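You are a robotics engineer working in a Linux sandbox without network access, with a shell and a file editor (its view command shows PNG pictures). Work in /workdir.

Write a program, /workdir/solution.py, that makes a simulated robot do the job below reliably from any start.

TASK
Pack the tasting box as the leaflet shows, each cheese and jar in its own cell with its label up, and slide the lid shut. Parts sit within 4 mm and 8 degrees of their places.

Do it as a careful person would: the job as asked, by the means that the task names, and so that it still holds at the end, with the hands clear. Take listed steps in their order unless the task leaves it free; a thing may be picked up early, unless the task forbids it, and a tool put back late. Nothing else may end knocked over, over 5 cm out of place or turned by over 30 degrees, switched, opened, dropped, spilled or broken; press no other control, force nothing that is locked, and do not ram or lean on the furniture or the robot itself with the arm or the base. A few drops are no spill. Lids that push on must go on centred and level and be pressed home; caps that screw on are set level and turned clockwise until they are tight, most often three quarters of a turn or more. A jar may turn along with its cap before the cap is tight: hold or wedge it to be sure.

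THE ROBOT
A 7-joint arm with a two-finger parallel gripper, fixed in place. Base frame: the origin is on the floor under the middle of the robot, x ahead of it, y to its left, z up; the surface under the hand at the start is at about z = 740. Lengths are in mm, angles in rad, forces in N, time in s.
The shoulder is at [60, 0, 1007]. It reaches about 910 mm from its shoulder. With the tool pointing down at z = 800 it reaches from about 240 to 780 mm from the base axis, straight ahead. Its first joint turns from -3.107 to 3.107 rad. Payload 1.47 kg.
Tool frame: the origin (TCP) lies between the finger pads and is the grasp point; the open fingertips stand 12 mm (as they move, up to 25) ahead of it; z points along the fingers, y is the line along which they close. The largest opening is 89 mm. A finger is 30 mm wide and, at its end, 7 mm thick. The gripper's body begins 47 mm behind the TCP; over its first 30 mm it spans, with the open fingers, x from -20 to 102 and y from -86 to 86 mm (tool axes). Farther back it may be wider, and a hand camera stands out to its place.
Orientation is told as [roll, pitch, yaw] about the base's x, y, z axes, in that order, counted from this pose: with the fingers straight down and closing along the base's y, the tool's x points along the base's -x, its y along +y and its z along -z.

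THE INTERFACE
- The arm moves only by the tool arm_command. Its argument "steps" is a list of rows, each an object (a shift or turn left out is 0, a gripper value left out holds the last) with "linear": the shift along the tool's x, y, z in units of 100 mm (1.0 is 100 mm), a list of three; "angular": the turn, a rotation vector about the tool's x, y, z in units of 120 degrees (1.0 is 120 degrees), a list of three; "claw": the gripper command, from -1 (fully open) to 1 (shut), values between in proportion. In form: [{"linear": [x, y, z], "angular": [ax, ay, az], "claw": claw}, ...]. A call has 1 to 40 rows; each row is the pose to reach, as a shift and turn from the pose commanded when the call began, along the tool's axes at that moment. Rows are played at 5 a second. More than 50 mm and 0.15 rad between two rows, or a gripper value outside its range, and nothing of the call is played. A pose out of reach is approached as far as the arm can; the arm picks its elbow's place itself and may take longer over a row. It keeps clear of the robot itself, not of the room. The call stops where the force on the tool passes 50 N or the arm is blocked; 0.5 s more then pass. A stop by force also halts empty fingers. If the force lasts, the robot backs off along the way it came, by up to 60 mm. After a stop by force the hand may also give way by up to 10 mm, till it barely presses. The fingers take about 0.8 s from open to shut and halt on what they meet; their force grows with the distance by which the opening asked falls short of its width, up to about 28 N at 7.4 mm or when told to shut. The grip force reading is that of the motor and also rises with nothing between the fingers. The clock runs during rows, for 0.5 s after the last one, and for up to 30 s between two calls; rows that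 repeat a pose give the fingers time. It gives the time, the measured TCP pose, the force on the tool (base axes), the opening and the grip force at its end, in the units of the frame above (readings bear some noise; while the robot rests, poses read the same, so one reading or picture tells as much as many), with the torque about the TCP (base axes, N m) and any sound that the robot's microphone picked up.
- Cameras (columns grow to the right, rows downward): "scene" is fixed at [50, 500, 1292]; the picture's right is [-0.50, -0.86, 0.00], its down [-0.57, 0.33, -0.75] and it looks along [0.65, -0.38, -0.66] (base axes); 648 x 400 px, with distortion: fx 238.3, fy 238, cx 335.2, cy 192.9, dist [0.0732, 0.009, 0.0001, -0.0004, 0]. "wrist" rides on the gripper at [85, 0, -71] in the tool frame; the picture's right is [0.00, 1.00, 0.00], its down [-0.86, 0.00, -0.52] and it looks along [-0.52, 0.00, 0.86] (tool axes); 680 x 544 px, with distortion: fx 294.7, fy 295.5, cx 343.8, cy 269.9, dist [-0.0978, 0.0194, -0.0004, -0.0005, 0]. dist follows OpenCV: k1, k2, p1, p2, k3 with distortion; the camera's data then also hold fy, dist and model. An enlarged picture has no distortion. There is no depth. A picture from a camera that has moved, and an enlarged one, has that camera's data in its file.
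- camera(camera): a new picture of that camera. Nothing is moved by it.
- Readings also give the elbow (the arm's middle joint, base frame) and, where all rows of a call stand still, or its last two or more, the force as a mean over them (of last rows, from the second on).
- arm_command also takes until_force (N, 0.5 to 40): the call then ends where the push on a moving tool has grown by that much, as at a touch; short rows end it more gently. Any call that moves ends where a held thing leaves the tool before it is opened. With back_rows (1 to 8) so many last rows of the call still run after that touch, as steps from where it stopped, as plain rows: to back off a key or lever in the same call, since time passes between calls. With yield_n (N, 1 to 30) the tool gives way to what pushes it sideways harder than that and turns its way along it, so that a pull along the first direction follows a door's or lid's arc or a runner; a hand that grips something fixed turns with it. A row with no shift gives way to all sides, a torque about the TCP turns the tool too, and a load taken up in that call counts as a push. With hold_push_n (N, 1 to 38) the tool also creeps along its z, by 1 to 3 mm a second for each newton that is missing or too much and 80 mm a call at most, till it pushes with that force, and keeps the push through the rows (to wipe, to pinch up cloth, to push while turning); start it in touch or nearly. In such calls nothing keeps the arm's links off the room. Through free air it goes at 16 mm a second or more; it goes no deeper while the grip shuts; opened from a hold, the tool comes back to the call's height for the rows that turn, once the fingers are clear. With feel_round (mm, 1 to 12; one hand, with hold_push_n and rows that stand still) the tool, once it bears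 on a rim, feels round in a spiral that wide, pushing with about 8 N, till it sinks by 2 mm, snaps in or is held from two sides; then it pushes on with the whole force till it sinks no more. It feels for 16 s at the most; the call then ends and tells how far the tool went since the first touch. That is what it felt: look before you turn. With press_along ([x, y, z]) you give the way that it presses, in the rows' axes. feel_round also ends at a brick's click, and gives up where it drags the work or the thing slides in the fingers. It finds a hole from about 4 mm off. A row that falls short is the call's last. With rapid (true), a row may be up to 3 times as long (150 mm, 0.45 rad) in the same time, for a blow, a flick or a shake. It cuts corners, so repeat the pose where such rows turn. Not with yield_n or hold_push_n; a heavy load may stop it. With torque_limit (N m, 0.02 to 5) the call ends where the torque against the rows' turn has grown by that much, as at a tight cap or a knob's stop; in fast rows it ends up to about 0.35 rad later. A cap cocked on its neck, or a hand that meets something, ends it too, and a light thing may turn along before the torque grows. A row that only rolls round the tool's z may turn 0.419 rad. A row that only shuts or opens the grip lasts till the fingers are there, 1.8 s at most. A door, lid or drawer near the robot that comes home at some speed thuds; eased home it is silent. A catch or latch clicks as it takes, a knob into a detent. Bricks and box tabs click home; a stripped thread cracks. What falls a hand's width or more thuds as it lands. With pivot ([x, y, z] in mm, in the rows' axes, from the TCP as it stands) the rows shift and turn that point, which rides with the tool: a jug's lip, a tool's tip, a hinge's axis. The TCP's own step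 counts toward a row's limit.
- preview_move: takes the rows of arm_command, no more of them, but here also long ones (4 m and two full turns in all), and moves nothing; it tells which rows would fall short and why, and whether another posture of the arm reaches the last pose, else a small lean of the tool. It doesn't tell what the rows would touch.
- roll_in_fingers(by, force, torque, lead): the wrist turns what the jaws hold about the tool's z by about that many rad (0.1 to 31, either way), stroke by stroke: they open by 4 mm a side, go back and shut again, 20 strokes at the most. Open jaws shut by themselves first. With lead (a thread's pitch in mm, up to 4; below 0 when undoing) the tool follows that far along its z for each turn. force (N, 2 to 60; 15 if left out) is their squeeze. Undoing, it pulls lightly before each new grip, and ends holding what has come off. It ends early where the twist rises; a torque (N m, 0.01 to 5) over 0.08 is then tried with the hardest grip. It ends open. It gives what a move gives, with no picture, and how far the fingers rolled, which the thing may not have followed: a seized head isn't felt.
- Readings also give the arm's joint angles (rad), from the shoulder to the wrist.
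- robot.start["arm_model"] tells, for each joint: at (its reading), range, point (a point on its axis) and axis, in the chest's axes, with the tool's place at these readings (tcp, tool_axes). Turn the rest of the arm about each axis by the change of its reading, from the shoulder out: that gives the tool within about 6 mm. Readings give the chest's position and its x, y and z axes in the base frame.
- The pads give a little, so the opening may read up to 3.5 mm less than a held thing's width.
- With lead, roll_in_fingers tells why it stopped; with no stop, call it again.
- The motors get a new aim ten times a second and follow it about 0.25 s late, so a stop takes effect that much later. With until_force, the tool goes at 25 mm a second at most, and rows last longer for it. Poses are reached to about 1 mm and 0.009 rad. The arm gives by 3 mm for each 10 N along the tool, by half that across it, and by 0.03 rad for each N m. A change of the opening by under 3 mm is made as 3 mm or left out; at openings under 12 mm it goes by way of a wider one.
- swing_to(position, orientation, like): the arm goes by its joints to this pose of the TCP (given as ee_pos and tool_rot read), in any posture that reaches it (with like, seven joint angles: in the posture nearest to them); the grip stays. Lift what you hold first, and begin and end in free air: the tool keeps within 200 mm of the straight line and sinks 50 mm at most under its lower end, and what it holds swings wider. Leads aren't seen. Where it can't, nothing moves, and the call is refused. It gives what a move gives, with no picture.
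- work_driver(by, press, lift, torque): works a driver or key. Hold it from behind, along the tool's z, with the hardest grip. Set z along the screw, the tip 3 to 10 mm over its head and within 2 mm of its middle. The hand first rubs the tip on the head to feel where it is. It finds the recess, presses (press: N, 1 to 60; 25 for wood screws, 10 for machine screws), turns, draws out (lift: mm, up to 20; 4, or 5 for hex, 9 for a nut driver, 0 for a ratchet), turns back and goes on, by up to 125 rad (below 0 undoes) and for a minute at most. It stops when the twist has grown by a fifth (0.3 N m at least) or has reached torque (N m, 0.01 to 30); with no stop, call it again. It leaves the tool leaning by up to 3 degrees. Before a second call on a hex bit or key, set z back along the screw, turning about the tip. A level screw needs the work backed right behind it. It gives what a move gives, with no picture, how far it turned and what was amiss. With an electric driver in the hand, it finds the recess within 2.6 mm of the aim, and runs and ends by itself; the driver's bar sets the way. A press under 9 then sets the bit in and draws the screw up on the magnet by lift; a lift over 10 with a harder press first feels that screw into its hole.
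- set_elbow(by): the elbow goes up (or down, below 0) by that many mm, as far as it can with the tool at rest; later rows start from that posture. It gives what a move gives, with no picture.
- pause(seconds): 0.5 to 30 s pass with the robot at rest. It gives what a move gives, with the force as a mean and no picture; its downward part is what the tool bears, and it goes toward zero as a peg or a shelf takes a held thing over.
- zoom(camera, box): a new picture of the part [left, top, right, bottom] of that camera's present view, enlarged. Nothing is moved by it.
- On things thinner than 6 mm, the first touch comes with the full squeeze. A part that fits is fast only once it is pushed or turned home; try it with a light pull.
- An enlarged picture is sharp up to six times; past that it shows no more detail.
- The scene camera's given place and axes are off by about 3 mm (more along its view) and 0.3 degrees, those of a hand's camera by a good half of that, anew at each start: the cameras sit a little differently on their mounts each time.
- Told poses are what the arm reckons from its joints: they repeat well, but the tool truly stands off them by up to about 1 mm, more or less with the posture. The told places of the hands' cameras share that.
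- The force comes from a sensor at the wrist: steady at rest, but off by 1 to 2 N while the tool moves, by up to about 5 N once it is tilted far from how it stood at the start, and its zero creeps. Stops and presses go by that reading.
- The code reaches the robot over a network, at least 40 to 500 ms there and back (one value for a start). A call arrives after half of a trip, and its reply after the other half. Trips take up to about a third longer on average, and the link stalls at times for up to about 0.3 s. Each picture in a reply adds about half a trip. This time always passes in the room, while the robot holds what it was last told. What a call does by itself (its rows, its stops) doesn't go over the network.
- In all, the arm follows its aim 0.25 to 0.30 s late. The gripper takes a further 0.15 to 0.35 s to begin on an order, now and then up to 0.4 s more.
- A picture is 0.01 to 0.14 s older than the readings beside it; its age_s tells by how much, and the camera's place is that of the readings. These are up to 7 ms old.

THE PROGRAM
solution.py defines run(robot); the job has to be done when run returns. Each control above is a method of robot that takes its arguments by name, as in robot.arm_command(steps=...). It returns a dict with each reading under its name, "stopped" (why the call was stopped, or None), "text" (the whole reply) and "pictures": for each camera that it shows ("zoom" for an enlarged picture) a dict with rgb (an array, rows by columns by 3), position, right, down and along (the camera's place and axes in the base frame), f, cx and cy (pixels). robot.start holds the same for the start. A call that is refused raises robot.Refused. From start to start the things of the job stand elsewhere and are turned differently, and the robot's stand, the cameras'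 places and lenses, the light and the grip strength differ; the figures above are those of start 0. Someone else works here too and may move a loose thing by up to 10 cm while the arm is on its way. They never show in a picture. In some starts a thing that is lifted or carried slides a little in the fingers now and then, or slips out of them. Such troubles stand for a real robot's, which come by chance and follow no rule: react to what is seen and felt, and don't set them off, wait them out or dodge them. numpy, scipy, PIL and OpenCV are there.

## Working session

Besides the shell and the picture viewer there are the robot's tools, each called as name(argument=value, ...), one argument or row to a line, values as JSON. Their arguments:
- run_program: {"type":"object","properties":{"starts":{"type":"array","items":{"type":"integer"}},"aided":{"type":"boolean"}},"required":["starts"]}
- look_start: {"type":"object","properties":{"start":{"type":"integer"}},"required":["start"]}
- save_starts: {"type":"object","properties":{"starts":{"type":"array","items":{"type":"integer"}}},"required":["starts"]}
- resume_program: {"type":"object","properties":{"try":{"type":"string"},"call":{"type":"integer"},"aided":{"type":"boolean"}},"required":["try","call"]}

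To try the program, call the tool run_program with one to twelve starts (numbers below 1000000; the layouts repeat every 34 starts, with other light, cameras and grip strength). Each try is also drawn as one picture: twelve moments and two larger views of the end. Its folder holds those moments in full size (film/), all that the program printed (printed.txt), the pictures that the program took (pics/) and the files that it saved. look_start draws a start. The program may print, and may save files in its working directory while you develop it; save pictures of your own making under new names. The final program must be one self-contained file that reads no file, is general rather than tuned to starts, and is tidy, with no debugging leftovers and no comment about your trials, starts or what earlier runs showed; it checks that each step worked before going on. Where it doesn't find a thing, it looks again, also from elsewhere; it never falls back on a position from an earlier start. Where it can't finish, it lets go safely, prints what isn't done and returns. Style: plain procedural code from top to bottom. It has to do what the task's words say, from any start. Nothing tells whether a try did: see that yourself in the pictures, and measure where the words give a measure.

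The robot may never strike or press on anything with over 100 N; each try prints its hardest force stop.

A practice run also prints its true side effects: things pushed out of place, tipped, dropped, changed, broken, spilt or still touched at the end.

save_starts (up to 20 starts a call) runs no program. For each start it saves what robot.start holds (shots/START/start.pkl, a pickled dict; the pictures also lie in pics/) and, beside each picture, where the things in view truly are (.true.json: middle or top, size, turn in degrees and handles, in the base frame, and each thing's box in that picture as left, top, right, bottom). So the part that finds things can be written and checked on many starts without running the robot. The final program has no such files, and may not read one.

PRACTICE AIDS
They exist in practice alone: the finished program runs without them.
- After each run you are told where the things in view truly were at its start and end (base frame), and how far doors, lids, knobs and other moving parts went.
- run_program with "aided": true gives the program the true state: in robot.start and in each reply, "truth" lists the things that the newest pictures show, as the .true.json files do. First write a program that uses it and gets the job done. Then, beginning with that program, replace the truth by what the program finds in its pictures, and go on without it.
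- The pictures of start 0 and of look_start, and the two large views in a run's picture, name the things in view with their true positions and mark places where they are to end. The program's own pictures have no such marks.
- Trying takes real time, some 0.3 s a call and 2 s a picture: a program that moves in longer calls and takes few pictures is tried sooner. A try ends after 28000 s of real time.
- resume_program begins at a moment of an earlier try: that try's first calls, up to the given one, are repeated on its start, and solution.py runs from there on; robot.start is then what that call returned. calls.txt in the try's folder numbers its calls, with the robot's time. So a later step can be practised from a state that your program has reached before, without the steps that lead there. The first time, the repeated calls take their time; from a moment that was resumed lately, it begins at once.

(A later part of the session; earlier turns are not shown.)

```bash
cd /workdir && cat dev/parts/c_see.py
```

```text
# ---------------------------------------------------------------- pictures

def told_camera(data):
    pose = shift(*data["position"])
    axes = np.column_stack([data["right"], data["down"], data["along"]])
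    pose[:3, :3] = Rotation.from_matrix(axes).as_matrix()
    return pose


def prepare(data, width):
    """A wrist picture without distortion, with its colour classes and the hand masked out."""
    rgb, centre = data["rgb"], np.array([data["cx"], data["cy"]])
    seen = np.ones(rgb.shape[:2], np.uint8)
    if "dist" in data:
        lens = np.array([[data["f"], 0, centre[0]], [0, data["fy"], centre[1]], [0, 0, 1]])
        centre = centre + 40
        ideal = np.array([[data["f"], 0, centre[0]], [0, data["f"], centre[1]], [0, 0, 1]])
        maps = cv2.initUndistortRectifyMap(lens, np.asarray(data["dist"], float), None, ideal,
                                           (rgb.shape[1] + 80, rgb.shape[0] + 80), cv2.CV_32FC1)
        rgb = cv2.remap(rgb, *maps, cv2.INTER_CUBIC, borderMode=cv2.BORDER_REPLICATE)
        seen = cv2.remap(seen, *maps, cv2.INTER_NEAREST)
    pic = {"rgb": cv2.GaussianBlur(rgb.astype(np.float32), (0, 0), 0.7), "f": data["f"], "centre": centre,
           "told": told_camera(data), "seen": seen}
    pic["tool"] = pic["told"] @ inv(rig["mount"])
    for slab in finger_slabs(width):
        blot(pic, apply(pic["tool"], corners(grown(slab, 2))))
    pic["class"] = colour_classes(pic)
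    return pic


def eye(pic):
    return pic["told"] @ rig["mount error"]


def project(pic, points, camera=None):
    local = apply(inv(eye(pic) if camera is None else camera), points)
    return local[..., :2] / np.maximum(local[..., 2:], 5.0) * pic["f"] + pic["centre"]


def blot(pic, points):
    """Mask out what a convex body with these corners covers."""
    outline = cv2.convexHull(project(pic, points).clip(-20000, 20000).astype(np.int32))
    cv2.fillConvexPoly(pic["seen"], outline, 0)


def without(pics, names):
    """Copies of the pictures in which these things are masked out."""
    copies = [dict(pic, seen=pic["seen"].copy()) for pic in pics]
    for pic, name in itertools.product(copies, names):
        if name in world:
            pose = pic["tool"] @ rig["in hand"] if name == rig["held"] else world[name]
            blot(pic, apply(pose, outer_points(name, 3)))
    return copies


def sample(image, pixels):
    pixels = np.asarray(pixels, np.float32)
    return cv2.remap(image, pixels[..., 0], pixels[..., 1], cv2.INTER_LINEAR)


def colour_classes(pic):
    """Soft masks by hue, saturation and lightness, with the blue table as the reference."""
    log = np.log(pic["rgb"].clip(0) + 12)
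    tone = np.dstack([log[..., 0] - log[..., 1], log[..., 2] - log[..., 1], log.mean(2)])
    blueness = tone[..., 1] - tone[..., 0]
    table = (blueness > 0.12) & (blueness < 0.6) & (np.abs(tone[..., :2].sum(2)) < 0.12)
    table &= (tone[..., 2] > 4.5) & (pic["seen"] > 0)
    if table.mean() > 0.04:
        rig["table tones"] = rig.get("table tones", []) + [np.median(tone[table], axis=0)]
    reference = np.median(rig.get("table tones", [(-0.13, 0.11, 5.0)]), axis=0)
    if table.mean() > 0.04:
        reference[2] = rig["table tones"][-1][2]
    u, v, light = np.moveaxis((tone - reference - (0.12, -0.12, 0)).astype(np.float32), 2, 0)
    hue, strength = np.degrees(np.arctan2(v, u)), np.hypot(u, v)

    def band(low, high, soft):
        return ramp(hue, low - soft, low + soft) * ramp(hue, high + soft, high - soft)

    neutral = ramp(strength, 0.17, 0.11) * ramp(v - u, 0.19, 0.11)
    bare = ramp(v - u, 0.10, 0.18) * ramp(np.abs(u + v), 0.16, 0.08) * ramp(strength, 0.42, 0.32)
    classes = {
        "table": bare,
        "wood": band(-92, -54, 3) * ramp(strength, 0.08, 0.2) * ramp(strength, 0.75, 0.62),
        "brown": band(-54, -25, 3) * ramp(strength, 0.08, 0.24),
        "red": band(-25, 15, 5) * ramp(strength, 0.25, 0.5),
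        "yellow": band(-100, -66, 3) * ramp(strength, 0.36, 0.56),
        "green": band(-165, -108, 8) * ramp(strength, 0.12, 0.32),
        "purple": band(25, 85, 10) * ramp(strength, 0.08, 0.2),
        "black": neutral * ramp(light, -0.12, -0.35),
        "white": neutral * ramp(light, 0.15, 0.35),
        "paper": neutral * ramp(light, -0.1, 0.1),
        "light": 1.8 * light,
        "pale": 1.5 * log[..., 2],
    }
    classes["solid"] = 1 - bare
    classes["foreign"] = np.maximum(1 - bare - classes["wood"] - classes["brown"], classes["yellow"])
    return classes


# ---------------------------------------------------------------- fitting a shape to its edges

def outline_samples(shape, origin):
    """Points and tangents on the outline of a round thing seen from origin, and on its label if that shows."""
    skin = shape["skin"]
    ahead = unit(skin.mean(0) - origin)
    across = unit(np.cross(ahead, (0.61, 0.53, 0.59)))
    local = (skin - origin) @ np.column_stack([across, np.cross(ahead, across), ahead])
    ring = skin[cv2.convexHull((1000 * local[:, :2] / local[:, 2:]).astype(np.float32), returnPoints=False).ravel()]
    points, tangents = along_edges(chain(*ring, ring[0]), 3.0)
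    normals = unit(np.cross(tangents, points - origin))
    tangents *= np.sign(np.sum(normals * (points - skin.mean(0)), axis=1))[:, None]
    sides = np.tile([0, -1], (len(points), 1))
    if "label" in shape and origin[2] > shape["hull"][5] + 0.15 * np.linalg.norm(origin):
        label = shape["label"]
        return (np.vstack([points, label]), np.vstack([tangents, unit(np.cross(label, (0, 0, 1)))]),
                np.vstack([sides, np.tile([1, -1], (len(label), 1))]))
    return points, tangents, sides


def edge_samples(shape, origin):
    """Visible edge points, their tangents and the slab seen on either side (-1: background)."""
    if "skin" in shape:
        return outline_samples(shape, origin)
    points, tangents = shape["edges"]
    visible = ray_hits(origin, unit(points - origin), shape["slabs"]).min(1) > np.linalg.norm(points - origin, axis=1) - 1
    points, tangents = points[visible], tangents[visible]
    normals = unit(np.cross(tangents, points - origin))
    sides = []
    for side in -0.4, 0.4:
        hits = ray_hits(origin, unit(points + side * normals - origin), shape["slabs"])
        sides.append(np.where(np.isfinite(hits.min(1)), hits.argmin(1), -1))
    return points, tangents, np.column_stack(sides)


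def behind_box(pic, points):
    origin, points = apply(inv(world["box"]), eye(pic)[:3, 3]), apply(inv(world["box"]), points)
    walls = [grown(slab, 1.5) for slab in SHAPES["box"]["slabs"]]
    return ray_hits(origin, unit(points - origin), walls).min(1) < np.linalg.norm(points - origin, axis=1)


def match_edges(pic, shape, pose, reach, creases):
    """Look across each expected edge, up to reach mm away, for the change of colour that it should show."""
    origin = apply(inv(pose), eye(pic)[:3, 3])
    points, tangents, sides = edge_samples(shape, origin)
    names = np.array(shape["colours"] + [""])[sides]
    crease = names[:, 0] == names[:, 1]
    pixels = project(pic, apply(pose, points))
    along = unit(project(pic, apply(pose, points + tangents)) - pixels)
    out = project(pic, apply(pose, points + unit(np.cross(tangents, points - origin)))) - pixels
    normals = along[:, ::-1] * (1, -1)
    scale = np.sum(out * normals, axis=1)
    normals, scale = normals * np.sign(scale)[:, None], np.maximum(np.abs(scale), 1e-3)
    keep = (sample(pic["seen"], pixels[None])[0] > 0) & (~crease | (creases and shape.get("creases", True)))
    if shape.get("small") and "box" in world:
        keep &= ~behind_box(pic, apply(pose, points))
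    if keep.sum() < 3:
        return None
    points, names, crease, pixels, normals, scale = (a[keep] for a in (points, names, crease, pixels, normals, scale))
    half = int(np.ceil(max(reach * np.median(scale), 2))) + 3
    lines = pixels[:, None] + np.arange(-half, half + 1)[None, :, None] * normals[:, None]
    rgb = sample(pic["rgb"], lines)
    slope = np.linalg.norm(rgb[:, 4:-2] - rgb[:, 2:-4], axis=2) / (rgb[:, 3:-3].mean(2) + 30)
    step = np.zeros(lines.shape[:2], np.float32)
    for colour in set(shape["colours"]):
        step += sample(pic["class"][colour], lines) * ((names[:, 0] == colour) * 1.0 - (names[:, 1] == colour))[:, None]
    change = np.clip(step[:, :-6] + step[:, 1:-5] - step[:, 5:-1] - step[:, 6:], 0, 2) / 2
    change[crease] = 1.0
    score = np.minimum(slope, 0.3 + 0.3 * slope) * ramp(change, 0.15, 0.7)
    score *= cv2.erode(sample(pic["seen"], lines), np.ones((1, 7)))[:, 3:-3]
    offsets = np.arange(-half + 3, half - 2)
    best = np.argmax(score * (1 - 0.5 * (offsets / (half - 2)) ** 2), axis=1).clip(1, len(offsets) - 2)
    rows = np.arange(len(points))
    left, peak, right = (slope[rows, best + k] for k in (-1, 0, 1))
    offset = offsets[best] + np.clip(0.5 * (right - left) / np.maximum(2 * peak - left - right, 1e-6), -1, 1)
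    found = score[rows, best] > 0.05
    telling = names[:, 0] == "pale" if "label" in shape else np.ones(len(points), bool)
    return {"pic": pic, "points": points[found], "pixels": (pixels + offset[:, None] * normals)[found],
            "normals": normals[found], "scale": scale[found], "telling": telling[found], "expected": telling.sum()}


def edge_errors(match, pose, camera=None):
    missed = project(match["pic"], apply(pose, match["points"]), camera) - match["pixels"]
    return np.sum(missed * match["normals"], axis=1) / match["scale"]


ON_TABLE = np.array([30, 30, 0.02, 1e-4, 1e-4, 0.3])  # how freely a fit may shift and turn a thing
FREE = np.array([30, 30, 30, 0.6, 0.6, 0.6])
LOOSE = np.array([30, 30, 10, 0.1, 0.1, 0.3])
STANDING = np.array([30, 30, 0.02, 1e-4, 1e-4, 1e-4])


def freedom_at(name, pose):
    if name in GOODS and abs(tilt_of(pose) - np.pi / 2) > 0.8:
        return STANDING
    return LOOSE if name == "lid" and tilt_of(pose) > 0.001 else ON_TABLE


def best_of(fits):
    return max(fits, key=lambda result: result[1], default=(None, 0.0))


def shape_at(name, pose):
    """What to look for, by how and where the thing lies."""
    shape = dict(SHAPES[name]["fallen"] if fallen(name, pose) else SHAPES[name], small=name in PLAN)
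    if shape["colours"] == ["solid"] and gap_to("box", middle_of(name, pose)) < 25:
        shape["colours"] = ["foreign"]
    return shape


def fit(pics, name, start, freedom, reaches=(8, 4, 2, 1.2)):
    """The pose at which the thing's edges match the pictures, and the share of them that do."""
    shape, step, matches = shape_at(name, start), np.zeros(6), []
    for reach in reaches:
        matches = [match_edges(pic, shape, nudged(start, step), reach, reach < 3) for pic in pics]
        matches = [match for match in matches if match]
        if sum(len(match["points"]) for match in matches) < 8:
            return start, 0.0

        def errors(trial):
            misses = np.concatenate([edge_errors(match, nudged(start, trial)) for match in matches]) / (0.25 * reach)
            return np.concatenate([np.sign(misses) * np.sqrt(np.log1p(misses ** 2)), trial / freedom])

        step = least_squares(errors, step, x_scale=np.minimum(freedom, [1, 1, 1, 0.01, 0.01, 0.01]), max_nfev=12).x
    pose = nudged(start, step)
    good = sum(np.sum((np.abs(edge_errors(m, pose)) < 0.5 + 0.7 / m["scale"]) & m["telling"]) for m in matches)
    return pose, good / max(sum(match["expected"] for match in matches), 20)


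def along_stripe(pic, pose):
    """A cheese's pose, turned as little as will put its axes in step with the stripe on its label."""
    points = np.vstack([circle(radius, 40) for radius in (7.5, 9, 10.5)])
    light = sample(pic["class"]["pale"], project(pic, apply(pose, points))[None])[0]
    angle = np.angle(np.sum(light * np.exp(2j * np.arctan2(points[:, 1], points[:, 0])))) / 2
    return pose @ turn(z=wrap(8 * angle) / 8)


def top_mark(pics, name, pose):
    """How plainly a jar's cap or a cheese's label shows at the top end of this pose; little if that end is hidden."""
    colour, radius, height = GOODS[name]
    marks = []
    for pic in pics:
        def mean(image, points):
            return sample(image, project(pic, apply(pose, points))[None]).mean()

        origin, band = apply(inv(pose), eye(pic)[:3, 3]), circle(radius, height - 5)
        facing = origin[2] > height + 0.2 * np.linalg.norm(origin)
        band = band[np.sum(unit(band * (1, 1, 0)) * unit(origin - band), axis=1) > 0.3]
        if mean(pic["seen"], circle(radius, height)) < 0.7:
            continue
        if "jar" in name and (facing or len(band)):
            marks.append(mean(pic["class"]["paper" if colour == "white" else colour], circle(17, height) if facing else band))
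        elif facing:
            marks.append(mean(pic["class"]["pale"], circle(8.5, height)) - mean(pic["class"]["pale"], circle(17, height)))
    return np.mean(marks) if marks else 0.25


def fit_fallen(pics, name, starts, freedom=None):
    """Fit a cheese or jar that lies or stands on its head, and tell its ends apart."""
    fits = [fit(pics, name, start, freedom_at(name, start) if freedom is None else freedom, (14, 8, 4, 2)) for start in starts]
    pose, quality = best_of(fits)
    return max(pose, upended(name, pose), key=lambda way: top_mark(pics, name, way)), quality


def fallen_poses(name, middle):
    """A cheese or jar on its head, and on its side in several directions."""
    attitudes = [turn(y=np.pi)] + [turn(z=yaw) @ turn(y=np.pi / 2) for yaw in np.arange(6) * np.pi / 6]
    levels = [GOODS[name][2] / 2 - 23] + [0] * 6
    return [shift(*middle) @ shift(z=level) @ attitude @ shift(z=-GOODS[name][2] / 2) for attitude, level in zip(attitudes, levels)]


# ---------------------------------------------------------------- finding things on the table

CELL = 3.0  # mm per cell of a map


def map_grid(middle, half):
    steps = np.arange(-half, half + 1, CELL)
    return np.dstack(np.meshgrid(middle[0] + steps, middle[1] + steps))


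def class_maps(pics, grid, colour, height):
    """For each picture, a colour class laid out on the plane at this height, NaN where not seen."""
    points = np.dstack([grid, np.full(grid.shape[:2], TABLE + height)])
    maps = []
    for pic in pics:
        pixels = project(pic, points)
        maps.append(np.where(sample(pic["seen"], pixels) > 0, sample(pic["class"][colour], pixels), np.nan))
    return np.array(maps, np.float32)


def mean_map(pics, grid, colour, height, unseen=0.0):
    maps = class_maps(pics, grid, colour, height)
    count = np.isfinite(maps).sum(0)
    return np.where(count > 0, np.nansum(maps, axis=0) / np.maximum(count, 1), unseen).astype(np.float32)


def mean_over(image, region, size, yaw=0.0):
    """At each cell, the mean of a map over region(x, y), which is turned by yaw."""
    steps = np.arange(-int(size / CELL), int(size / CELL) + 1) * CELL
    x, y = np.meshgrid(steps, steps)
    kernel = region(x * np.cos(yaw) + y * np.sin(yaw), y * np.cos(yaw) - x * np.sin(yaw)).astype(np.float32)
    return cv2.filter2D(image, -1, kernel / kernel.sum(), borderType=cv2.BORDER_CONSTANT)


def ring(inner, outer):
    return lambda x, y: (np.hypot(x, y) >= inner) & (np.hypot(x, y) <= outer)


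def patch(x0, x1, y0, y1):
    return lambda x, y: (x >= x0) & (x <= x1) & (y >= y0) & (y <= y1)


def frame(length, width, inner, outer):
    def region(x, y):
        outside = np.maximum(np.abs(x) - length / 2, np.abs(y) - width / 2)
        return (outside >= inner) & (outside <= outer)
    return region


def peaks(grid, score_at, yaws, count, spread):
    """The best few (score, x, y, yaw), at least spread apart."""
    scores = np.array([score_at(yaw) for yaw in yaws])
    best, which, found = scores.max(0), scores.argmax(0), []
    for _ in range(count):
        cell = np.unravel_index(best.argmax(), best.shape)
        found.append((best[cell], *grid[cell], yaws[which[cell]]))
        best[np.linalg.norm(grid - grid[cell], axis=2) < spread] = -9
    return found


def on_table(pics, grid, inner, outer):
    return ramp(mean_over(mean_map(pics, grid, "table", 0), ring(inner, outer), outer), 0.05, 0.25)


def box_guesses(pics, grid):
    wood = np.minimum(mean_map(pics, grid, "wood", 0, 0.5), mean_map(pics, grid, "wood", RIM, 0.5))
    backed = on_table(pics, grid, 125, 170)

    def score(yaw):
        return backed * (mean_over(wood, frame(200, 140, -12, 0), 140, yaw)
                         - mean_over(wood, frame(200, 140, 0, 12), 140, yaw))

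    return [flat_pose(x, y, TABLE, yaw + flip) for s, x, y, yaw in peaks(grid, score, np.arange(0, np.pi, 0.07), 2, 40)
            for flip in (0, np.pi) if s > 0.25]


def lid_guesses(pics, grid):
    wood, brown = mean_map(pics, grid, "wood", 16, 0.4), mean_map(pics, grid, "brown", 28, 0.2)
    backed = on_table(pics, grid, 120, 160)

    def score(yaw):
        return backed * (mean_over(wood, patch(-95, 78, -65, 65), 135, yaw)
                         - mean_over(wood, frame(191, 130, 2, 14), 135, yaw)
                         + 0.5 * mean_over(brown, patch(78, 97, -59, 59), 135, yaw))

    return [flat_pose(x, y, TABLE + lift, yaw) for s, x, y, yaw in peaks(grid, score, np.arange(0, 2 * np.pi, 0.09), 2, 40)
            for lift in (2, 13) if s > 0.5]


def divider_guesses(pics, grid):
    backed, guesses = on_table(pics, grid, 70, 120), []
    for height, half, attitude in (28, 4, shift(z=6)), (4, 14, shift(z=2) @ turn(y=np.pi / 2) @ shift(z=-15)):
        brown = mean_map(pics, grid, "brown", height)
        timber = brown + mean_map(pics, grid, "wood", height)

        def score(yaw):
            return backed * (mean_over(brown, patch(-half, half, -60, 60), 90, yaw)
                             - mean_over(timber, frame(2 * half + 2, 122, 10, 18), 90, yaw))

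        guesses += [flat_pose(x, y, TABLE, yaw) @ attitude
                    for s, x, y, yaw in peaks(grid, score, np.arange(0, np.pi, 0.06), 3, 45) if s > 0.15 + 0.04 * (half - 4)]
    return guesses


def leaflet_guesses(pics, grid):
    paper, table = mean_map(pics, grid, "paper", 3, 0.2), mean_map(pics, grid, "table", 3, 0.3)

    def score(yaw):
        return (mean_over(paper, patch(-210, 210, 0, 14), 240, yaw) * mean_over(table, patch(-210, 210, -18, 0), 240, yaw)
                - 0.25 * mean_over(paper, lambda x, y: patch(212, 235, -10, 14)(np.abs(x), y), 240, yaw))

    return [flat_pose(x, y, TABLE, yaw) @ SHEET for s, x, y, yaw in peaks(grid, score, np.arange(0, 2 * np.pi, 0.05), 4, 60)
            if s > 0.15]


def goods_guesses(pics, grid, name):
    colour, radius, height = GOODS[name]
    own = mean_map(pics, grid, colour, height - 3)
    score = mean_over(own, ring(14, radius - 1), 60) - 0.7 * mean_over(own, ring(radius + 12, radius + 26), 60)
    score *= on_table(pics, grid, 35, 70)
    return [shift(x, y, TABLE) for s, x, y, _ in peaks(grid, lambda yaw: score, [0], 3, 40) if s > 0.25]


def find_fallen(pics, name, middle, half):
    """Search for a cheese or jar that may have tumbled."""
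    grid = map_grid(middle, half)
    solid, colour = mean_map(pics, grid, "solid", 23), GOODS[name][0]
    own = mean_map(pics, grid, "paper" if colour == "white" else colour, 23)
    score = mean_over(solid, ring(0, 22), 60) - 0.6 * mean_over(solid, ring(36, 50), 60)
    score *= on_table(pics, grid, 35, 70) * (0.6 + 0.4 * ramp(mean_over(own, ring(0, 30), 60), 0.02, 0.15))
    fits = [fit_fallen(pics, name, fallen_poses(name, (x, y, TABLE + 23))) for s, x, y, _ in peaks(grid, lambda yaw: score, [0], 3, 30) if s > 0.3]
    fits = [(pose, quality) for pose, quality in fits if "jar" in name
            or mean_map(pics, map_grid(middle_of(name, pose), 12), colour, 23).mean() > 0.3]
    return best_of(fits)


def find(pics, name, middle, half):
    """Search a square of the table for a thing; gives its pose and how well it fits, or None."""
    grid = map_grid(middle, half)
    if name in GOODS:
        guesses, freedom = goods_guesses(pics, grid, name), STANDING
    elif name in DIVIDERS:
        guesses, freedom = divider_guesses(pics, grid), ON_TABLE
    else:
        guess, freedom = {"box": (box_guesses, ON_TABLE), "lid": (lid_guesses, LOOSE),
                          "leaflet": (leaflet_guesses, ON_TABLE)}[name]
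        guesses = guess(pics, grid)
    fits = [fit(pics, name, guess, freedom, (14, 8, 4, 2)) for guess in guesses]
    if name in GOODS and name in rig["lost"] and max([0] + [quality for pose, quality in fits]) < 0.7:
        fits += [(pose, quality) for pose, quality in [find_fallen(pics, name, middle, half)] if quality > 0.45]
    return best_of(fits)


# ---------------------------------------------------------------- finding what has been dropped

def rested(name, pose):
    """A fitted pose, made exactly level if it nearly is, and set on the table or the box's floor if it nearly touches."""
    axis, middle = pose[:3, np.abs(pose[2, :3]).argmax()], middle_of(name, pose)
    lean, ground = np.cross(axis * np.sign(axis[2]), (0, 0, 1)), TABLE + FLOOR * (gap_to("box", middle) < 0)
    if name == "lid" or name in GOODS and abs(pose[2, 2]) < 0.9 or np.linalg.norm(lean) > (0.5 if middle[2] < ground + 4 else 0.07):
        return pose
    pose = shift(*middle) @ turn(*unit(lean) * np.arcsin(np.linalg.norm(lean))) @ shift(*-middle) @ pose
    lowest = apply(pose, outer_points(name))[:, 2].min() - ground
    return raised(pose, -lowest) if lowest < 2.5 else pose


def find_in_box(pics, name):
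    """Search the box for a cheese or jar, which may stand, lie or lean in a cell or on top of other parts."""
    grid, spots = map_grid(world["box"][:2, 3], 130), []
    inside = gap_to("box", np.dstack([grid, np.full(grid.shape[:2], TABLE + 33)])) < -12
    for height in 38, 52, 70:
        score = mean_over(mean_map(pics, grid, "foreign", height, 0.3), ring(0, 22), 30) * inside
        spots += [(s, x, y, TABLE + height - 10) for s, x, y, _ in peaks(grid, lambda yaw: score, [0], 1, 30)]
    score, *middle = max(spots)
    if score < 0.5:
        return None, 0.0
    standing = fit(pics, name, shift(*middle[:2], TABLE + FLOOR), STANDING, (14, 8, 4, 2))
    leaning = best_of(fit(pics, name, shift(*middle) @ turn(z=yaw) @ turn(y=0.5) @ turn(z=-yaw) @ shift(z=-20), FREE, (14, 8, 4, 2))
                      for yaw in np.arange(4) * np.pi / 2)
    lying = fit_fallen(pics, name, fallen_poses(name, middle), FREE)
    note(f"in box {score:.2f} {np.round(middle)} standing {standing[1]:.2f} leaning {leaning[1]:.2f} lying {lying[1]:.2f}")
    if standing[1] > max(0.5, leaning[1] - 0.15):
        return standing
    return leaning if leaning[1] > max(0.55, lying[1] - 0.1) else lying


def brown_bars(pics, middle, half):
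    """Frames in the middle of the longish brown things that the pictures agree on, with y along them."""
    grid, heights = map_grid(middle, half), np.arange(2, 100, CELL)
    maps = np.array([class_maps(pics, grid, "brown", height) for height in heights])
    votes, seen = (np.nan_to_num(maps) > 0.35).sum(1), np.isfinite(maps).sum(1)
    labels, _ = ndimage.label(ndimage.binary_dilation((votes >= 2) & (votes >= 0.7 * seen)))
    frames = []
    for label in 1 + np.argsort(-np.bincount(labels.ravel())[1:])[:5]:
        level, row, column = np.nonzero(labels == label)
        points = np.column_stack([grid[row, column], TABLE + heights[level]])
        along = np.linalg.eigh(np.cov((points * (1, 1, 0.3)).T))[1][:, 2] * (1, 1, 1 / 0.3)
        along, across = unit(along), unit(np.cross(along, (0, 0, 1)))
        if 45 < np.ptp(points @ along) < 190:
            frames.append(shift(*points.mean(0)))
            frames[-1][:3, :3] = np.column_stack([across, along, np.cross(across, along)])
    return frames[:3]


def notch_mark(pics, pose):
    """How plainly a divider's notch shows at the bottom edge of this pose."""
    notch = apply(pose, [(x, 0, z) for x in (-2, 2) for z in (3, 6, 9, 12)])
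    return -np.mean([sample(pic["class"]["brown"], project(pic, notch)[None]) for pic in pics])


def find_plate(pics, name, middle):
    """Search for a divider, or for the lid by its handle, however it lies."""
    if name == "lid":
        ways = [turn(z=yaw) @ turn(y=pitch) @ shift(-HANDLE_X, 0, -12) for yaw in (0, np.pi) for pitch in (-0.35, 0, 0.35)]
    else:
        ways = [turn(y=roll) @ shift(z=-15) for roll in np.pi * np.array([0, 0.25, 0.5, 0.75])]
    pose, quality = best_of(fit(pics, name, bar @ way, FREE, (14, 14, 8, 4, 2))
                            for bar in brown_bars(pics, middle, 260) for way in ways)
    if name in DIVIDERS and pose is not None:
        pose = max(pose, upended(name, pose), key=lambda way: notch_mark(pics, way))
    return pose, quality
```

```bash
cd /workdir && cat dev/parts/d_look.py
```

```text
# ---------------------------------------------------------------- looking

def photo():
    return prepare(call("camera", camera="wrist")["pictures"]["wrist"], opening())


def photo_of(name):
    """A wrist picture, enlarged to take in a thing and a margin round it."""
    lens = rig["lens"]
    local = apply(inv(tool() @ rig["mount"]) @ world[name], corners(grown(SHAPES[name]["hull"], 12)))
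    ideal = (local[:, :2] / np.maximum(local[:, 2:], 10)).clip(-1.4, 1.4)
    bent = ideal * (1 + lens["dist"][0] * np.sum(ideal ** 2, axis=1, keepdims=True))
    pixels, size = bent * lens["f"] + (lens["cx"], lens["cy"]), np.array(lens["rgb"].shape[1::-1])
    half = max(np.max(np.ptp(pixels, axis=0) / size) * 0.5 + 0.02, 0.1) * size
    if half[0] > 0.42 * size[0]:
        return photo()
    middle = np.clip((pixels.min(0) + pixels.max(0)) / 2, half, size - half)
    box = [int(round(v)) for v in (*(middle - half), *(middle + half))]
    return prepare(call("zoom", camera="wrist", box=box)["pictures"]["zoom"], opening())


def survey_view(bearing, radius):
    travel(from_polar([radius, bearing, 1200, 0, 0, -0.49]))
    return without([photo()], [rig["held"]])[0]


def table_at(pics, bearing):
    """Whether the pictures show table within reach at this bearing."""
    grid = np.array([[from_polar([r, bearing + b, 0, 0, 0, 0])[:2, 3] for r in range(350, 800, 15)]
                     for b in np.linspace(-0.1, 0.1, 9)])
    return mean_map(pics, grid, "table", 0, 0.3).mean() > 0.25


def survey(attempt=0):
    """Pictures from high above, over all of the table that the arm can reach; each attempt looks from elsewhere."""
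    first, radius = polar(tool())[1] + 0.27 * attempt, 370 + 40 * attempt
    pics = [survey_view(first, radius)]
    for way in 1, -1:
        bearing = first + 0.55 * way
        while abs(bearing) < 2.6 and table_at(pics, bearing + 0.05 * way):
            pics.append(survey_view(bearing, radius))
            bearing += 0.55 * way
    return pics


def table_middle(pics):
    grid = map_grid(SHOULDER, 900)[::8, ::8]
    table = grid[mean_map(pics, grid, "table", 0) > 0.5]
    if len(table) == 0:
        raise RuntimeError("no table is in sight")
    return table.mean(0)


def look_round(needed):
    """Find anew whatever lies about on the table, from other places too if need be; gives the needed things not seen."""
    for attempt in range(3):
        pics, found = survey(attempt), []
        rig["survey"] = without(pics, ["box"])
        for name in sorted(["box", "leaflet", "lid", *PLAN], key=lambda name: name in rig["lost"]):
            if name in rig["packed"] or name in world and in_box(name) and name not in rig["lost"]:
                continue
            pose, quality, rest = None, 0.0, without(pics, found + rig["packed"])
            if name in world and name not in rig["lost"]:
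                pose, quality = fit(rest, name, world[name], freedom_at(name, world[name]))
            if quality < 0.55:
                pose, quality = best_of([(pose, quality), find(rest, name, table_middle(pics), 750)])
            note(f"found {name} {quality:.2f}", pose) if quality < 0.45 else 0
            if quality > (0.27 if name in needed else 0.5):
                found.append(name)
                put(name, pose)
        missing = [name for name in needed if name not in found]
        if not missing:
            break
    return missing


def put(name, pose):
    """Note where a thing is; what has been packed goes along with the box."""
    if name == "box":
        for part in rig["packed"]:
            world[part] = pose @ inv(world["box"]) @ world[part]
    world[name] = pose


def in_box(name):
    return name != "box" and gap_to("box", middle_of(name, world[name])) < 0


def on_rim():
    lid = inv(world["box"]) @ world["lid"]
    return rig["held"] != "lid" and np.hypot(*lid[:2, 3]) < 70 and abs(lid[2, 3] - RIM) < 4 and tilt_of(lid) < 0.04


def in_grooves():
    lid = inv(world["box"]) @ world["lid"]
    return -5 < lid[0, 3] < 185 and abs(lid[1, 3]) < 4 and abs(lid[2, 3] - SILL) < 5 and np.linalg.norm(rotvec(lid)) < 0.08


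def spot(name, pics):
    """Measure a thing in these pictures; gives whether they show it about where it was."""
    if name in GOODS and fallen(name, world[name]):
        pose, quality = fit_fallen(pics, name, [world[name]])
    else:
        hidden = [*rig["packed"], rig["held"], *["lid"] * int(on_rim())] if name == "box" else []
        pose, quality = fit(without(pics, hidden), name, world[name], freedom_at(name, world[name]))
        if "cheese" in name:
            pose = along_stripe(pics[-1], pose)
    note(f"spot {name} q {quality:.2f} moved {apart(pose, world[name]):.1f}", pose) if quality < 0.6 or apart(pose, world[name]) > 2.5 else 0
    if quality > 0.45:
        put(name, pose)
    return quality > 0.45


def search_nearby(name, height):
    """Look round a thing's last place, in the box as well; gives its likeliest pose and how well that fits."""
    pics, middle = look_about(name, height), middle_of(name, world[name])[:2]
    others = set(world) - {name}
    if name == "box":
        return find(without(pics, others - set(rig["packed"])), name, middle, 300)
    if gap_to("box", middle_of(name, world[name])) < 100:
        spot("box", without(pics, ["lid"]))
    if name in GOODS:
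        fits = [find(without(pics, others), name, middle, 300)]
        if fits[0][1] < 0.7:
            fits.append(find_in_box(without(pics, others & set(GOODS)), name))
    else:
        fits = [find_plate(without(pics, others - {"box"}), name, middle)]
    pose, quality = best_of(fits)
    note(f"nearby {name} q {quality:.2f}", pose)
    return (None, 0.0) if pose is None else (rested(name, pose), quality)


def find_again(name):
    """Look for a thing that isn't where it was: nearby first, then all over the table."""
    rig["lost"].add(name)
    pose, quality = search_nearby(name, 210)
    if quality < 0.5:
        look_round([name])
        pose, quality = best_of([(pose, quality), search_nearby(name, 240)])
    if quality < 0.3:
        raise RuntimeError(f"the {name} is not to be seen")
    put(name, pose)
    rig["lost"].discard(name)
    rig["blocked"] = []


def views_of(name, height):
    """Upright poses above a thing that the arm can take, the last joint's turn rising."""
    radius, bearing = polar(shift(*middle_of(name, world[name])) @ DOWN)[:2]
    poses = [from_polar([np.clip(radius, 280, 620), bearing, TABLE + height, twist, 0, 0])
             for twist in np.linspace(-2.4, 2.4, 13)]
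    return [pose for pose in poses if clearance(apply(pose, hand_points(FULL_OPEN))) > 25] or views_of(name, height + 40)


def views_all_round(name, height):
    poses = views_of(name, height)
    poses = [poses[k] for k in np.unique(np.linspace(0, len(poses) - 1, 4).round().astype(int))]
    return poses[::-1] if polar(tool())[3] > 0 else poses


def look_about(name, height):
    """Pictures from several sides of the place where a thing was last."""
    pics = []
    if not rig["held"]:
        grip(FULL_OPEN)
    for pose in views_all_round(name, height):
        travel(pose)
        pics.append(photo())
    return without(pics, [rig["held"]])


def view_box():
    """Measure the box from above, finding it again if need be. Gives the picture."""
    for _ in range(5):
        travel(min(views_of("box", 215), key=lambda pose: angle_between(pose, tool())))
        before, pic = world["box"], photo_of("box")
        if not spot("box", [pic]):
            find_again("box")
        elif apart(before, world["box"]) < 8:
            return pic
    raise RuntimeError("the box can't be measured")


def check_open_end(pic):
    """Turn the box's frame round if the picture shows its low end at the other side."""
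    ways = [fit([pic], "box", world["box"] @ turn(z=flip), LOOSE, (4, 2, 1.2))[1] for flip in (0, np.pi)]
    note(f"ends {ways[0]:.2f} {ways[1]:.2f}") if ways[0] < ways[1] + 0.08 else 0
    if ways[1] > ways[0]:
        world["box"] = world["box"] @ turn(z=np.pi)


def sight_box_all_round():
    """The box's corners as the camera sees them from four sides; None if the box moved meanwhile."""
    check_open_end(view_box())
    sightings = []
    for pose in views_all_round("box", 250):
        travel(pose)
        before, pic = world["box"], photo_of("box")
        if not spot("box", [pic]) or apart(before, world["box"]) > 7:
            return None
        free, _ = fit([pic], "box", world["box"], LOOSE, (4, 2, 1.2))
        sightings.append((pic["told"], apply(inv(eye(pic)) @ free, corners(SHAPES["box"]["hull"]))))
    return sightings


def calibrate():
    """Learn how the wrist camera really sits on its mount."""
    sightings = sight_box_all_round() or sight_box_all_round() or sight_box_all_round()
    if not sightings:
        raise RuntimeError("the box can't be measured from all sides")

    def errors(x):
        mount, box = nudged(np.eye(4), x[:6]), nudged(world["box"], x[6:])
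        target = apply(box, corners(SHAPES["box"]["hull"]))
        misses = [(apply(told @ mount, seen) - target).ravel() for told, seen in sightings]
        return np.concatenate([*misses, x / [1.5, 1.5, 1.5, 0.002, 0.002, 0.002, 9, 9, 0.2, 0.002, 0.002, 0.1]])

    world["box"][2, 3] = TABLE
    result = least_squares(errors, np.zeros(12), x_scale=[1, 1, 1, 0.01, 0.01, 0.01] * 2)
    note(f"calibrated {result.x[:3].round(1).tolist()} rms {np.std(result.fun[:-12]):.2f} n {len(sightings)}")
    rig["mount error"] = nudged(np.eye(4), result.x[:6])
    world["box"] = nudged(world["box"], result.x[6:] * (1, 1, 0, 0, 0, 1))


def room_map(mover):
    """A grid over the table and each cell's distance from all that is neither bare table nor the thing to be moved."""
    grid = map_grid(world["box"][:2, 3], 660)
    points = np.dstack([grid, np.full(grid.shape[:2], TABLE + 10)])
    maps = class_maps(rig["survey"], grid, "table", 0)
    bare = np.nan_to_num(maps).max(0) > 0.3
    bare |= ~np.isfinite(maps).any(0) & (gap_to("box", points) < 80)
    bare |= gap_to(mover, points) < 10
    bare = cv2.morphologyEx(cv2.medianBlur(bare.astype(np.uint8), 3), cv2.MORPH_OPEN, np.ones((7, 7), np.uint8))
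    for name in set(world) - {mover, *rig["packed"]}:
        bare[gap_to(name, points) < 2] = 0
    return grid, cv2.distanceTransform(np.pad(bare, 1), cv2.DIST_L2, 5)[1:-1, 1:-1] * CELL


def room_at(room, points):
    grid, distances = room
    cells = ((points[..., :2] - grid[0, 0]) / CELL).round().astype(int).clip(0, len(grid) - 1)
    return distances[cells[..., 1], cells[..., 0]]
```

```bash
cd /workdir && cat dev/parts/e_take.py dev/parts/f_box.py
```

```text
# ---------------------------------------------------------------- choosing a grasp

def grip_width(name):
    if name in GOODS:
        return FLATS if "cheese" in name else 43.6
    return {"box": 8.0, "lid": 16.0}.get(name, 4.0)


def approach_opening(name, width):
    if name in DIVIDERS and fallen(name, world[name]):
        return max(width + 10, 28)
    return width + (6 if in_box(name) else 16)


def hold_at(tips, width, lean=0.0):
    """The tool pose that has the fingertips at this pose; a lean above 0 lifts the camera."""
    return tips @ turn(y=lean) @ DOWN @ shift(z=-finger_tip(width))


def round_yaws(name):
    """The directions from which a cheese or jar can be gripped."""
    top = world[name][:3, 2]
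    if abs(top[2]) < 0.97:
        return np.arctan2(top[1], top[0]) + np.array([0, np.pi])
    if "cheese" in name and top[2] > 0:
        return yaw_of(world[name]) + np.arange(8) * np.pi / 4 + np.pi / 8
    return yaw_of(world["box"]) + np.arange(24) * np.pi / 12


def round_grasps(name, leans, yaws, depth=4.0):
    """Grasps of a cheese or jar with the fingertips so far past its middle."""
    seats = [inv(world[name]) @ flat_pose(*middle_of(name, world[name]), yaw) for yaw in yaws]
    return [hold_at(seat @ shift(-depth * np.sin(lean), 0, -depth * np.cos(lean)), grip_width(name), lean)
            for lean in leans for seat in seats]


def grasps(name, leans=np.arange(0, 0.9, 0.1)):
    """The usual ways to hold a thing: tool poses in its own frame."""
    if name in GOODS:
        return round_grasps(name, leans, round_yaws(name))
    if name == "lid":
        seats, level, rise = [flat_pose(HANDLE_X, 0, 0, yaw) for yaw in (np.pi / 2, -np.pi / 2)], 6.5, 16
    elif name == "box":
        walls = [shift(x, y) for x in (0, -60, 60) for y in (66, -66)] + [flat_pose(-96, 0, 0, np.pi / 2)]
        seats, level, rise = [wall @ turn(z=yaw) for wall in walls for yaw in (0, np.pi)], 50.5, 16
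    else:
        seats, level, rise = [turn(z=yaw) @ shift(x) for yaw in (np.pi / 2, -np.pi / 2) for x in (22, -22)], 16.0, 10
    return [hold_at(seat @ shift(z=level + rise * abs(np.sin(lean))), grip_width(name), lean)
            for lean in leans for seat in seats]


def hand_tilt(pose):
    return tilt_of(pose @ DOWN)


def same_spot(a, b):
    """Whether two tool poses put the fingertips in the same places."""
    return apart(a @ shift(z=22), b @ shift(z=22)) < 2.8 and abs(a[:3, 1] @ b[:3, 1]) > 0.995


def best_grasp(name, holds, width=None, least=-1.0, suits=lambda hold: True):
    """The most upright of these grasps that is within reach and has room for the fingers; None if none has."""
    points = hand_points(approach_opening(name, width or grip_width(name)))
    best, hollow = (-np.inf, None), name == "box" or in_box(name)
    for hold in sorted(holds, key=lambda hold: hand_tilt(world[name] @ hold)):
        pose = world[name] @ hold
        if hand_tilt(pose) > 1.2 or 3 * 12 - 100 * hand_tilt(pose) < best[0]:
            break
        if min(reach_margin(pose), reach_margin(raised(pose, 60))) < 0 or apply(pose, points)[:, 2].min() < TABLE:
            continue
        if any(same_spot(pose, other) for other in rig["blocked"]):
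            continue
        room = min(clearance(apply(pose @ shift(z=-back), points), [name], hollow) for back in (0, 12, 25, 50, 110))
        score = 3 * min(room, 12) - 100 * hand_tilt(pose) - 60 * (not suits(hold)) - 2 * abs(polar(pose)[3])
        if room > least and score > best[0]:
            best = (score, hold)
    return best[1]


def first_found(options):
    return next((option for option in options if option is not None), None)


# ---------------------------------------------------------------- taking hold and letting go

def look_before_grasp(name, hold):
    """Measure a thing from over its grasp; gives whether it is about where the grasp was planned."""
    planned, pics = world[name], []
    if opening() < 80:
        grip(FULL_OPEN)
    for height in {"box": (140,), "lid": (170, 70)}.get(name, (100,)):
        goal = world[name] @ hold
        if hand_tilt(goal) > 0.9:
            goal = upright(*goal[:3, 3], split_lean(goal)[1])
        travel(above(goal @ shift(z=-height), 0))
        pics.append(photo_of(name))
        if not spot(name, pics):
            find_again(name)
            return False
        if apart(planned, world[name]) > 15 or angle_between(planned, world[name]) > 0.2:
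            return False
    return True


def still_between_fingers(name):
    pics = without([photo()], rig["packed"] if name == "box" else [])
    pose, quality = fit(pics, name, world[name], freedom_at(name, world[name]), (6, 3, 1.5))
    note(f"between {name} q {quality:.2f}", inv(world[name]) @ pose) if quality < 0.5 or apart(pose, world[name]) > 3 else 0
    return quality > 0.3 and apart(pose, world[name]) < 5


def reach_down(name, hold, wide):
    """Come down round a thing with open fingers; gives whether it is between them."""
    goal = world[name] @ hold
    near = goal @ shift(z=-46 if in_box(name) or hand_tilt(goal) > 0.9 else -28)
    if hand_tilt(goal) > 0.9:
        grip(wide)
        travel(near)
    line(near, 20, 3, width=wide)
    settle(near)
    if line(goal, 5, until_force=5) and apart(tool(), goal) > 2:
        rig["blocked"].append(goal)
        return False
    return fallen(name, world[name]) or still_between_fingers(name)


def back_off():
    route([tool() @ shift(z=-30), above(tool() @ shift(z=-30), 50)], 15)


def take(name, plan, width=None):
    """Grip a thing with the grasp that plan() gives, again if it has moved; gives False if there is no grasp."""
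    width = width or grip_width(name)
    for _ in range(10):
        hold = plan()
        if hold is None:
            return False
        note(f"take {name} {polar(world[name] @ hold).round(2).tolist()}")
        if not look_before_grasp(name, hold):
            continue
        wide = approach_opening(name, width)
        if reach_down(name, hold, wide):
            grip(width - 7.5 if name in GOODS else width - 2.5 if width > 20 else 0)
            if abs(opening() - width) < (5 if name in GOODS else 2.2):
                if name in GOODS:
                    grip(min(opening() - 2.2, width - 1.5))  # firm enough; a harder squeeze would flip it if it slipped
                off = inv(world[name] @ hold) @ tool()  # the pads square the thing up, except along their faces
                hold = hold @ shift(off[0, 3], 0, off[2, 3]) @ turn(y=rotvec(off)[1])
                rig.update({"held": name, "in hand": inv(hold), "aim": tool(), "blocked": []})
                return True
            note("bad grip")
            grip(wide)
        note(f"missed {name}")
        back_off()
    return False


def lift(by):
    """Raise what has been gripped; gives whether it is still held."""
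    route([raised(rig["aim"], 4), raised(rig["aim"], 10), raised(rig["aim"], 30), above(rig["aim"], by)], 14, 0)
    return still_held()


def still_held():
    """Whether the fingers still hold their thing; if not, it is taken to lie below them."""
    name = rig["held"]
    if name and (opening() < 1.8 or rig["now"]["finger_force"] < 1.5):
        note(f"LOST {name}", tool() @ rig["in hand"])
        world[name], rig["held"] = flat_pose(*held_pose()[:2, 3], TABLE, yaw_of(held_pose())), None
        rig["lost"].add(name)
    return rig["held"] is not None


def tool_for(pose):
    """The tool pose that puts the held thing at this pose."""
    return pose @ inv(rig["in hand"])


def held_pose():
    return tool() @ rig["in hand"]


def let_go(rests_at, rise=70):
    """Open the fingers a little and draw the hand up and away."""
    name, rig["held"], width = rig["held"], None, opening()
    put(name, rests_at)
    if "cheese" in name and in_box(name):
        grip(width + 1)  # it slides to the floor between the pads
    grip(width + (10 if name not in GOODS else 6 if in_box(name) else 14))
    clear = raised(rig["aim"], 15) @ shift(z=-18)
    route([raised(rig["aim"], 4), clear, above(clear, rise - 33)], 14, 2)


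def set_down(place):
    """Carry the held thing to a place and lower it till it rests; gives whether it was let go there."""
    goal = tool_for(place)
    travel(raised(goal, 56))
    if still_held():
        line(raised(goal, 16), 12, 0)
        line(raised(goal, -3), 3, until_force=3)
    if not still_held():
        return False
    note("set down", inv(place) @ held_pose())
    let_go(place)
    return True


def table_places(name, attitude):
    """Poses of the held thing in this attitude on bare spots of the table, the nearest and handiest first."""
    room, shape = room_map(name), SHAPES[name]
    points = apply(attitude, outer_points(name))
    attitude = shift(*-points.mean(0)[:2], -points[:, 2].min()) @ attitude
    spots = np.dstack([room[0], np.full(room[0].shape[:2], TABLE)])[::6, ::6].reshape(-1, 3)
    radius = np.hypot(*(spots[:, :2] - SHOULDER[:2]).T)
    free = room_at(room, spots) - np.hypot(*shape["hull"][1:4:2])
    cost = np.linalg.norm(spots - held_pose()[:3, 3], axis=1) - 4 * np.minimum(free, 40)
    for k in np.argsort(cost):
        if free[k] > 15 and 320 < radius[k] < 650:
            places = [flat_pose(*spots[k], yaw) @ attitude for yaw in np.arange(24) * np.pi / 12]
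            outward = unit(spots[k, :2] - SHOULDER[:2])
            yield from sorted(places, key=lambda pose: -pose[:2, 2] @ outward if abs(pose[2, 2]) < 0.7
                              else abs(polar(tool_for(pose))[3]))[:9]


def set_on_table(attitude=np.eye(4)):
    """Put the held thing down where the hand can take it again; goods that aren't upright yet need room for that."""
    name, points = rig["held"], hand_points(opening() + 14)
    for place in itertools.islice(table_places(name, attitude), 4000):
        poses = [tool_for(place), raised(tool_for(place), 60)]
        if name in GOODS and fallen(name, place):
            top = place[:2, 2] if abs(place[2, 2]) < 0.7 else place[:2, 3] - SHOULDER[:2]
            tips = flat_pose(*middle_of(name, place), np.arctan2(-top[1], -top[0]))
            poses.append(hold_at(tips, grip_width(name), RIGHTING_LEAN))
        if all(reach_margin(pose) > 10 for pose in poses) and all(clearance(apply(pose, points), [name]) > 12 for pose in poses):
            set_down(place)
            if tilt_of(place) > 0.1:
                rig["lost"].add(name)
            return
    raise RuntimeError(f"there is no room to set down the {name}")


def pressing_pose(name):
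    """A tool pose that puts the shut fingertips on top of a flat thing, as near its middle as the arm can reach."""
    spots = [(x, 0, 5) for x in (0, -30, 30, -60)] + [(HANDLE_X, y, HANDLE[5]) for y in (0, 35, -35)]
    if name in DIVIDERS:
        spots = [(2 * np.sign(world[name][2, 0]), y, 15) for y in (0, 35, -35)]
    for point, lean in itertools.product(apply(world[name], spots), np.arange(0, 0.65, 0.1)):
        bearing = polar(shift(*point) @ DOWN)[1]
        pose = hold_at(flat_pose(*point[:2], point[2] + 16 * np.sin(lean), bearing + np.pi), 0, lean)
        if (min(reach_margin(raised(pose, height)) for height in (-15, 40)) > 0
                and clearance(apply(pose, hand_points(0)), [name]) > 0):
            return pose
    raise RuntimeError(f"there is no way to grip the {name}")


def draw_aside(name):
    """Press on the lid or a divider that can't be gripped where it lies, and draw it to a freer, handier spot."""
    look_round([name])
    pose, room = pressing_pose(name), room_map(name)
    table = cv2.convexHull(room[0][room[1] > 25].astype(np.float32))
    outline = apply(world[name], surface_points(SHAPES[name]["hull"], 16))

    def merit(step):
        half, moved = np.vstack([outline + step / 3, outline + step * 2 / 3]), outline + step
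        inside = cv2.pointPolygonTest(table, moved.mean(0)[:2].tolist(), True)
        handle = apply(world[name], (HANDLE_X * (name == "lid"), 0, 0)) + step
        return (2 * min(inside, 40) + 8 * min(clearance(np.vstack([half, moved]), [name]), 5)
                + 2 * min(room_at(room, moved).min(), 50) - 300 * np.mean(room_at(room, half) == 0)
                - max(abs(polar(shift(*handle) @ DOWN)[0] - 480), 100) - 0.2 * np.linalg.norm(step))

    steps = np.vstack([circle(length, 0, 36) for length in (40, 80, 120)])
    if outline[:, 2].max() > TABLE + (22 if name == "lid" else 6):  # what it lies on may come along, unless it slides off
        steps = [step for step in steps[:72] if np.linalg.norm(step) < 41 or name == "lid" and step @ world[name][:3, 0] < -56]
    step = max(steps, key=merit)
    note(f"draw {step.round()} {polar(pose).round(2)}")
    grip(0)
    travel(raised(pose, 40))
    line(raised(pose, -15), 5, until_force=3)
    line(shift(*step) @ rig["aim"], 5, hold_push_n=6, press_along=(-tool()[2, :3]).tolist())
    rig["aim"] = tool()
    line(above(tool(), 60), 15)
    world[name] = shift(*step) @ world[name]
    find_again(name)


# ---------------------------------------------------------------- making room round the box

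def stances(name):
    """The two ways for the upright hand to stand over a part's place, seen from the place.

    At a corner cell the fingers close across its diagonal and stand off towards the middle of the box.
    """
    if "cheese" not in name:
        return [turn(z=yaw) for yaw in (np.pi / 2, -np.pi / 2)]
    inward = np.arctan2(*-np.sign(PLAN[name][::-1]))
    return [turn(z=inward) @ shift(OFF_CENTRE) @ turn(z=flip) for flip in (0, np.pi)]


def spare(poses):
    """How much room the hand has to spare at these poses, against its reach and the leaflet."""
    reach = min(reach_margin(pose) for pose in poses)
    if reach < 0:
        return reach
    points = hand_points(60)
    return min(reach, min(gap_to("leaflet", apply(pose, points)).min() for pose in poses) - 6)


def cell_spare(box, name, stance):
    return spare([box @ shift(*PLAN[name], z) @ stance @ DOWN for z in (60, 140)])


def best_stance(name):
    return max(stances(name), key=lambda stance: min(cell_spare(world["box"], name, stance), 20)
               - abs(polar(world["box"] @ stance @ DOWN)[3]))


def runway_spare(box, yaw):
    """The same for the way of the lid's handle, from outside to shut."""
    poses = [box @ upright(x, y, z, yaw) for x, y, z in ((290, 12, 80), (290, 12, 115), (190, 0, 80), (85, 0, 80), (60, 0, 150))]
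    lid = apply(box, surface_points((-125, 300, -80, 85, 50, 90), 30))
    return min(spare(poses), gap_to("leaflet", lid).min() + 10)


def box_suits(box, for_lid, margin):
    if for_lid:
        return any(runway_spare(box, yaw) > margin for yaw in (np.pi / 2, -np.pi / 2))
    return all(any(cell_spare(box, name, stance) > margin for stance in stances(name)) for name in reversed(PLAN))


def plan_drag(room, for_lid, margin):
    """The least move over bare table that brings the box to a suitable place: a grasp and the box's poses on the way."""
    start, rim = world["box"], surface_points((-100, 100, -70, 70, 0, 0), 9)
    rim = rim[(np.abs(rim[:, 0]) == 100) | (np.abs(rim[:, 1]) == 70)]
    holds = [hold for hold in grasps("box", [0]) if spare([start @ hold, raised(start @ hold, 40)]) > 0]
    moves = itertools.product(range(-320, 321, 20), range(-320, 321, 20), np.radians(range(-180, 181, 10)))
    for x, y, yaw in sorted(moves, key=lambda move: np.hypot(*move[:2]) + 110 * abs(move[2])):
        goal = nudged(start, (x, y, 0, 0, 0, yaw))
        if room_at(room, apply(goal, rim)).min() < 12 or not box_suits(goal, for_lid, margin):
            continue
        for corner in (0.5, 0.5), (1, 0), (0, 1):
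            shares = np.vstack([np.linspace((0, 0), corner, 30), np.linspace(corner, (1, 1), 30)])
            way = [nudged(start, (a * x, a * y, 0, 0, 0, b * yaw)) for a, b in shares]
            if all(room_at(room, apply(pose, rim)).min() > 4 for pose in way):
                for hold in holds:
                    if spare([pose @ hold for pose in way[::-3]]) > 0:
                        return hold, way[::-3][::-1]
    return None


def make_room(for_lid):
    """Draw the box along the table by a wall, if the arm can't reach its cells or slide its lid where it stands."""
    for _ in range(4):
        if box_suits(world["box"], for_lid, 4):
            return
        look_round(["box"])
        rig["survey"] += without([view_box()], ["box"])
        room, start = room_map("box"), world["box"]
        plan = plan_drag(room, for_lid, 25) or plan_drag(room, for_lid, 8)
        if plan is None:
            break
        hold, way = plan
        note("drag", inv(start) @ way[-1])
        if not take("box", lambda: hold):
            break
        if apart(start, world["box"]) < 8:
            route([raised(tool_for(pose), 0.7) for pose in way], 8, 2)
        let_go(flat_pose(*held_pose()[:2, 3], TABLE, yaw_of(held_pose())))
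        view_box()
    if not box_suits(world["box"], for_lid, 0):
        raise RuntimeError("the box can't be brought to where there is room to work")
```

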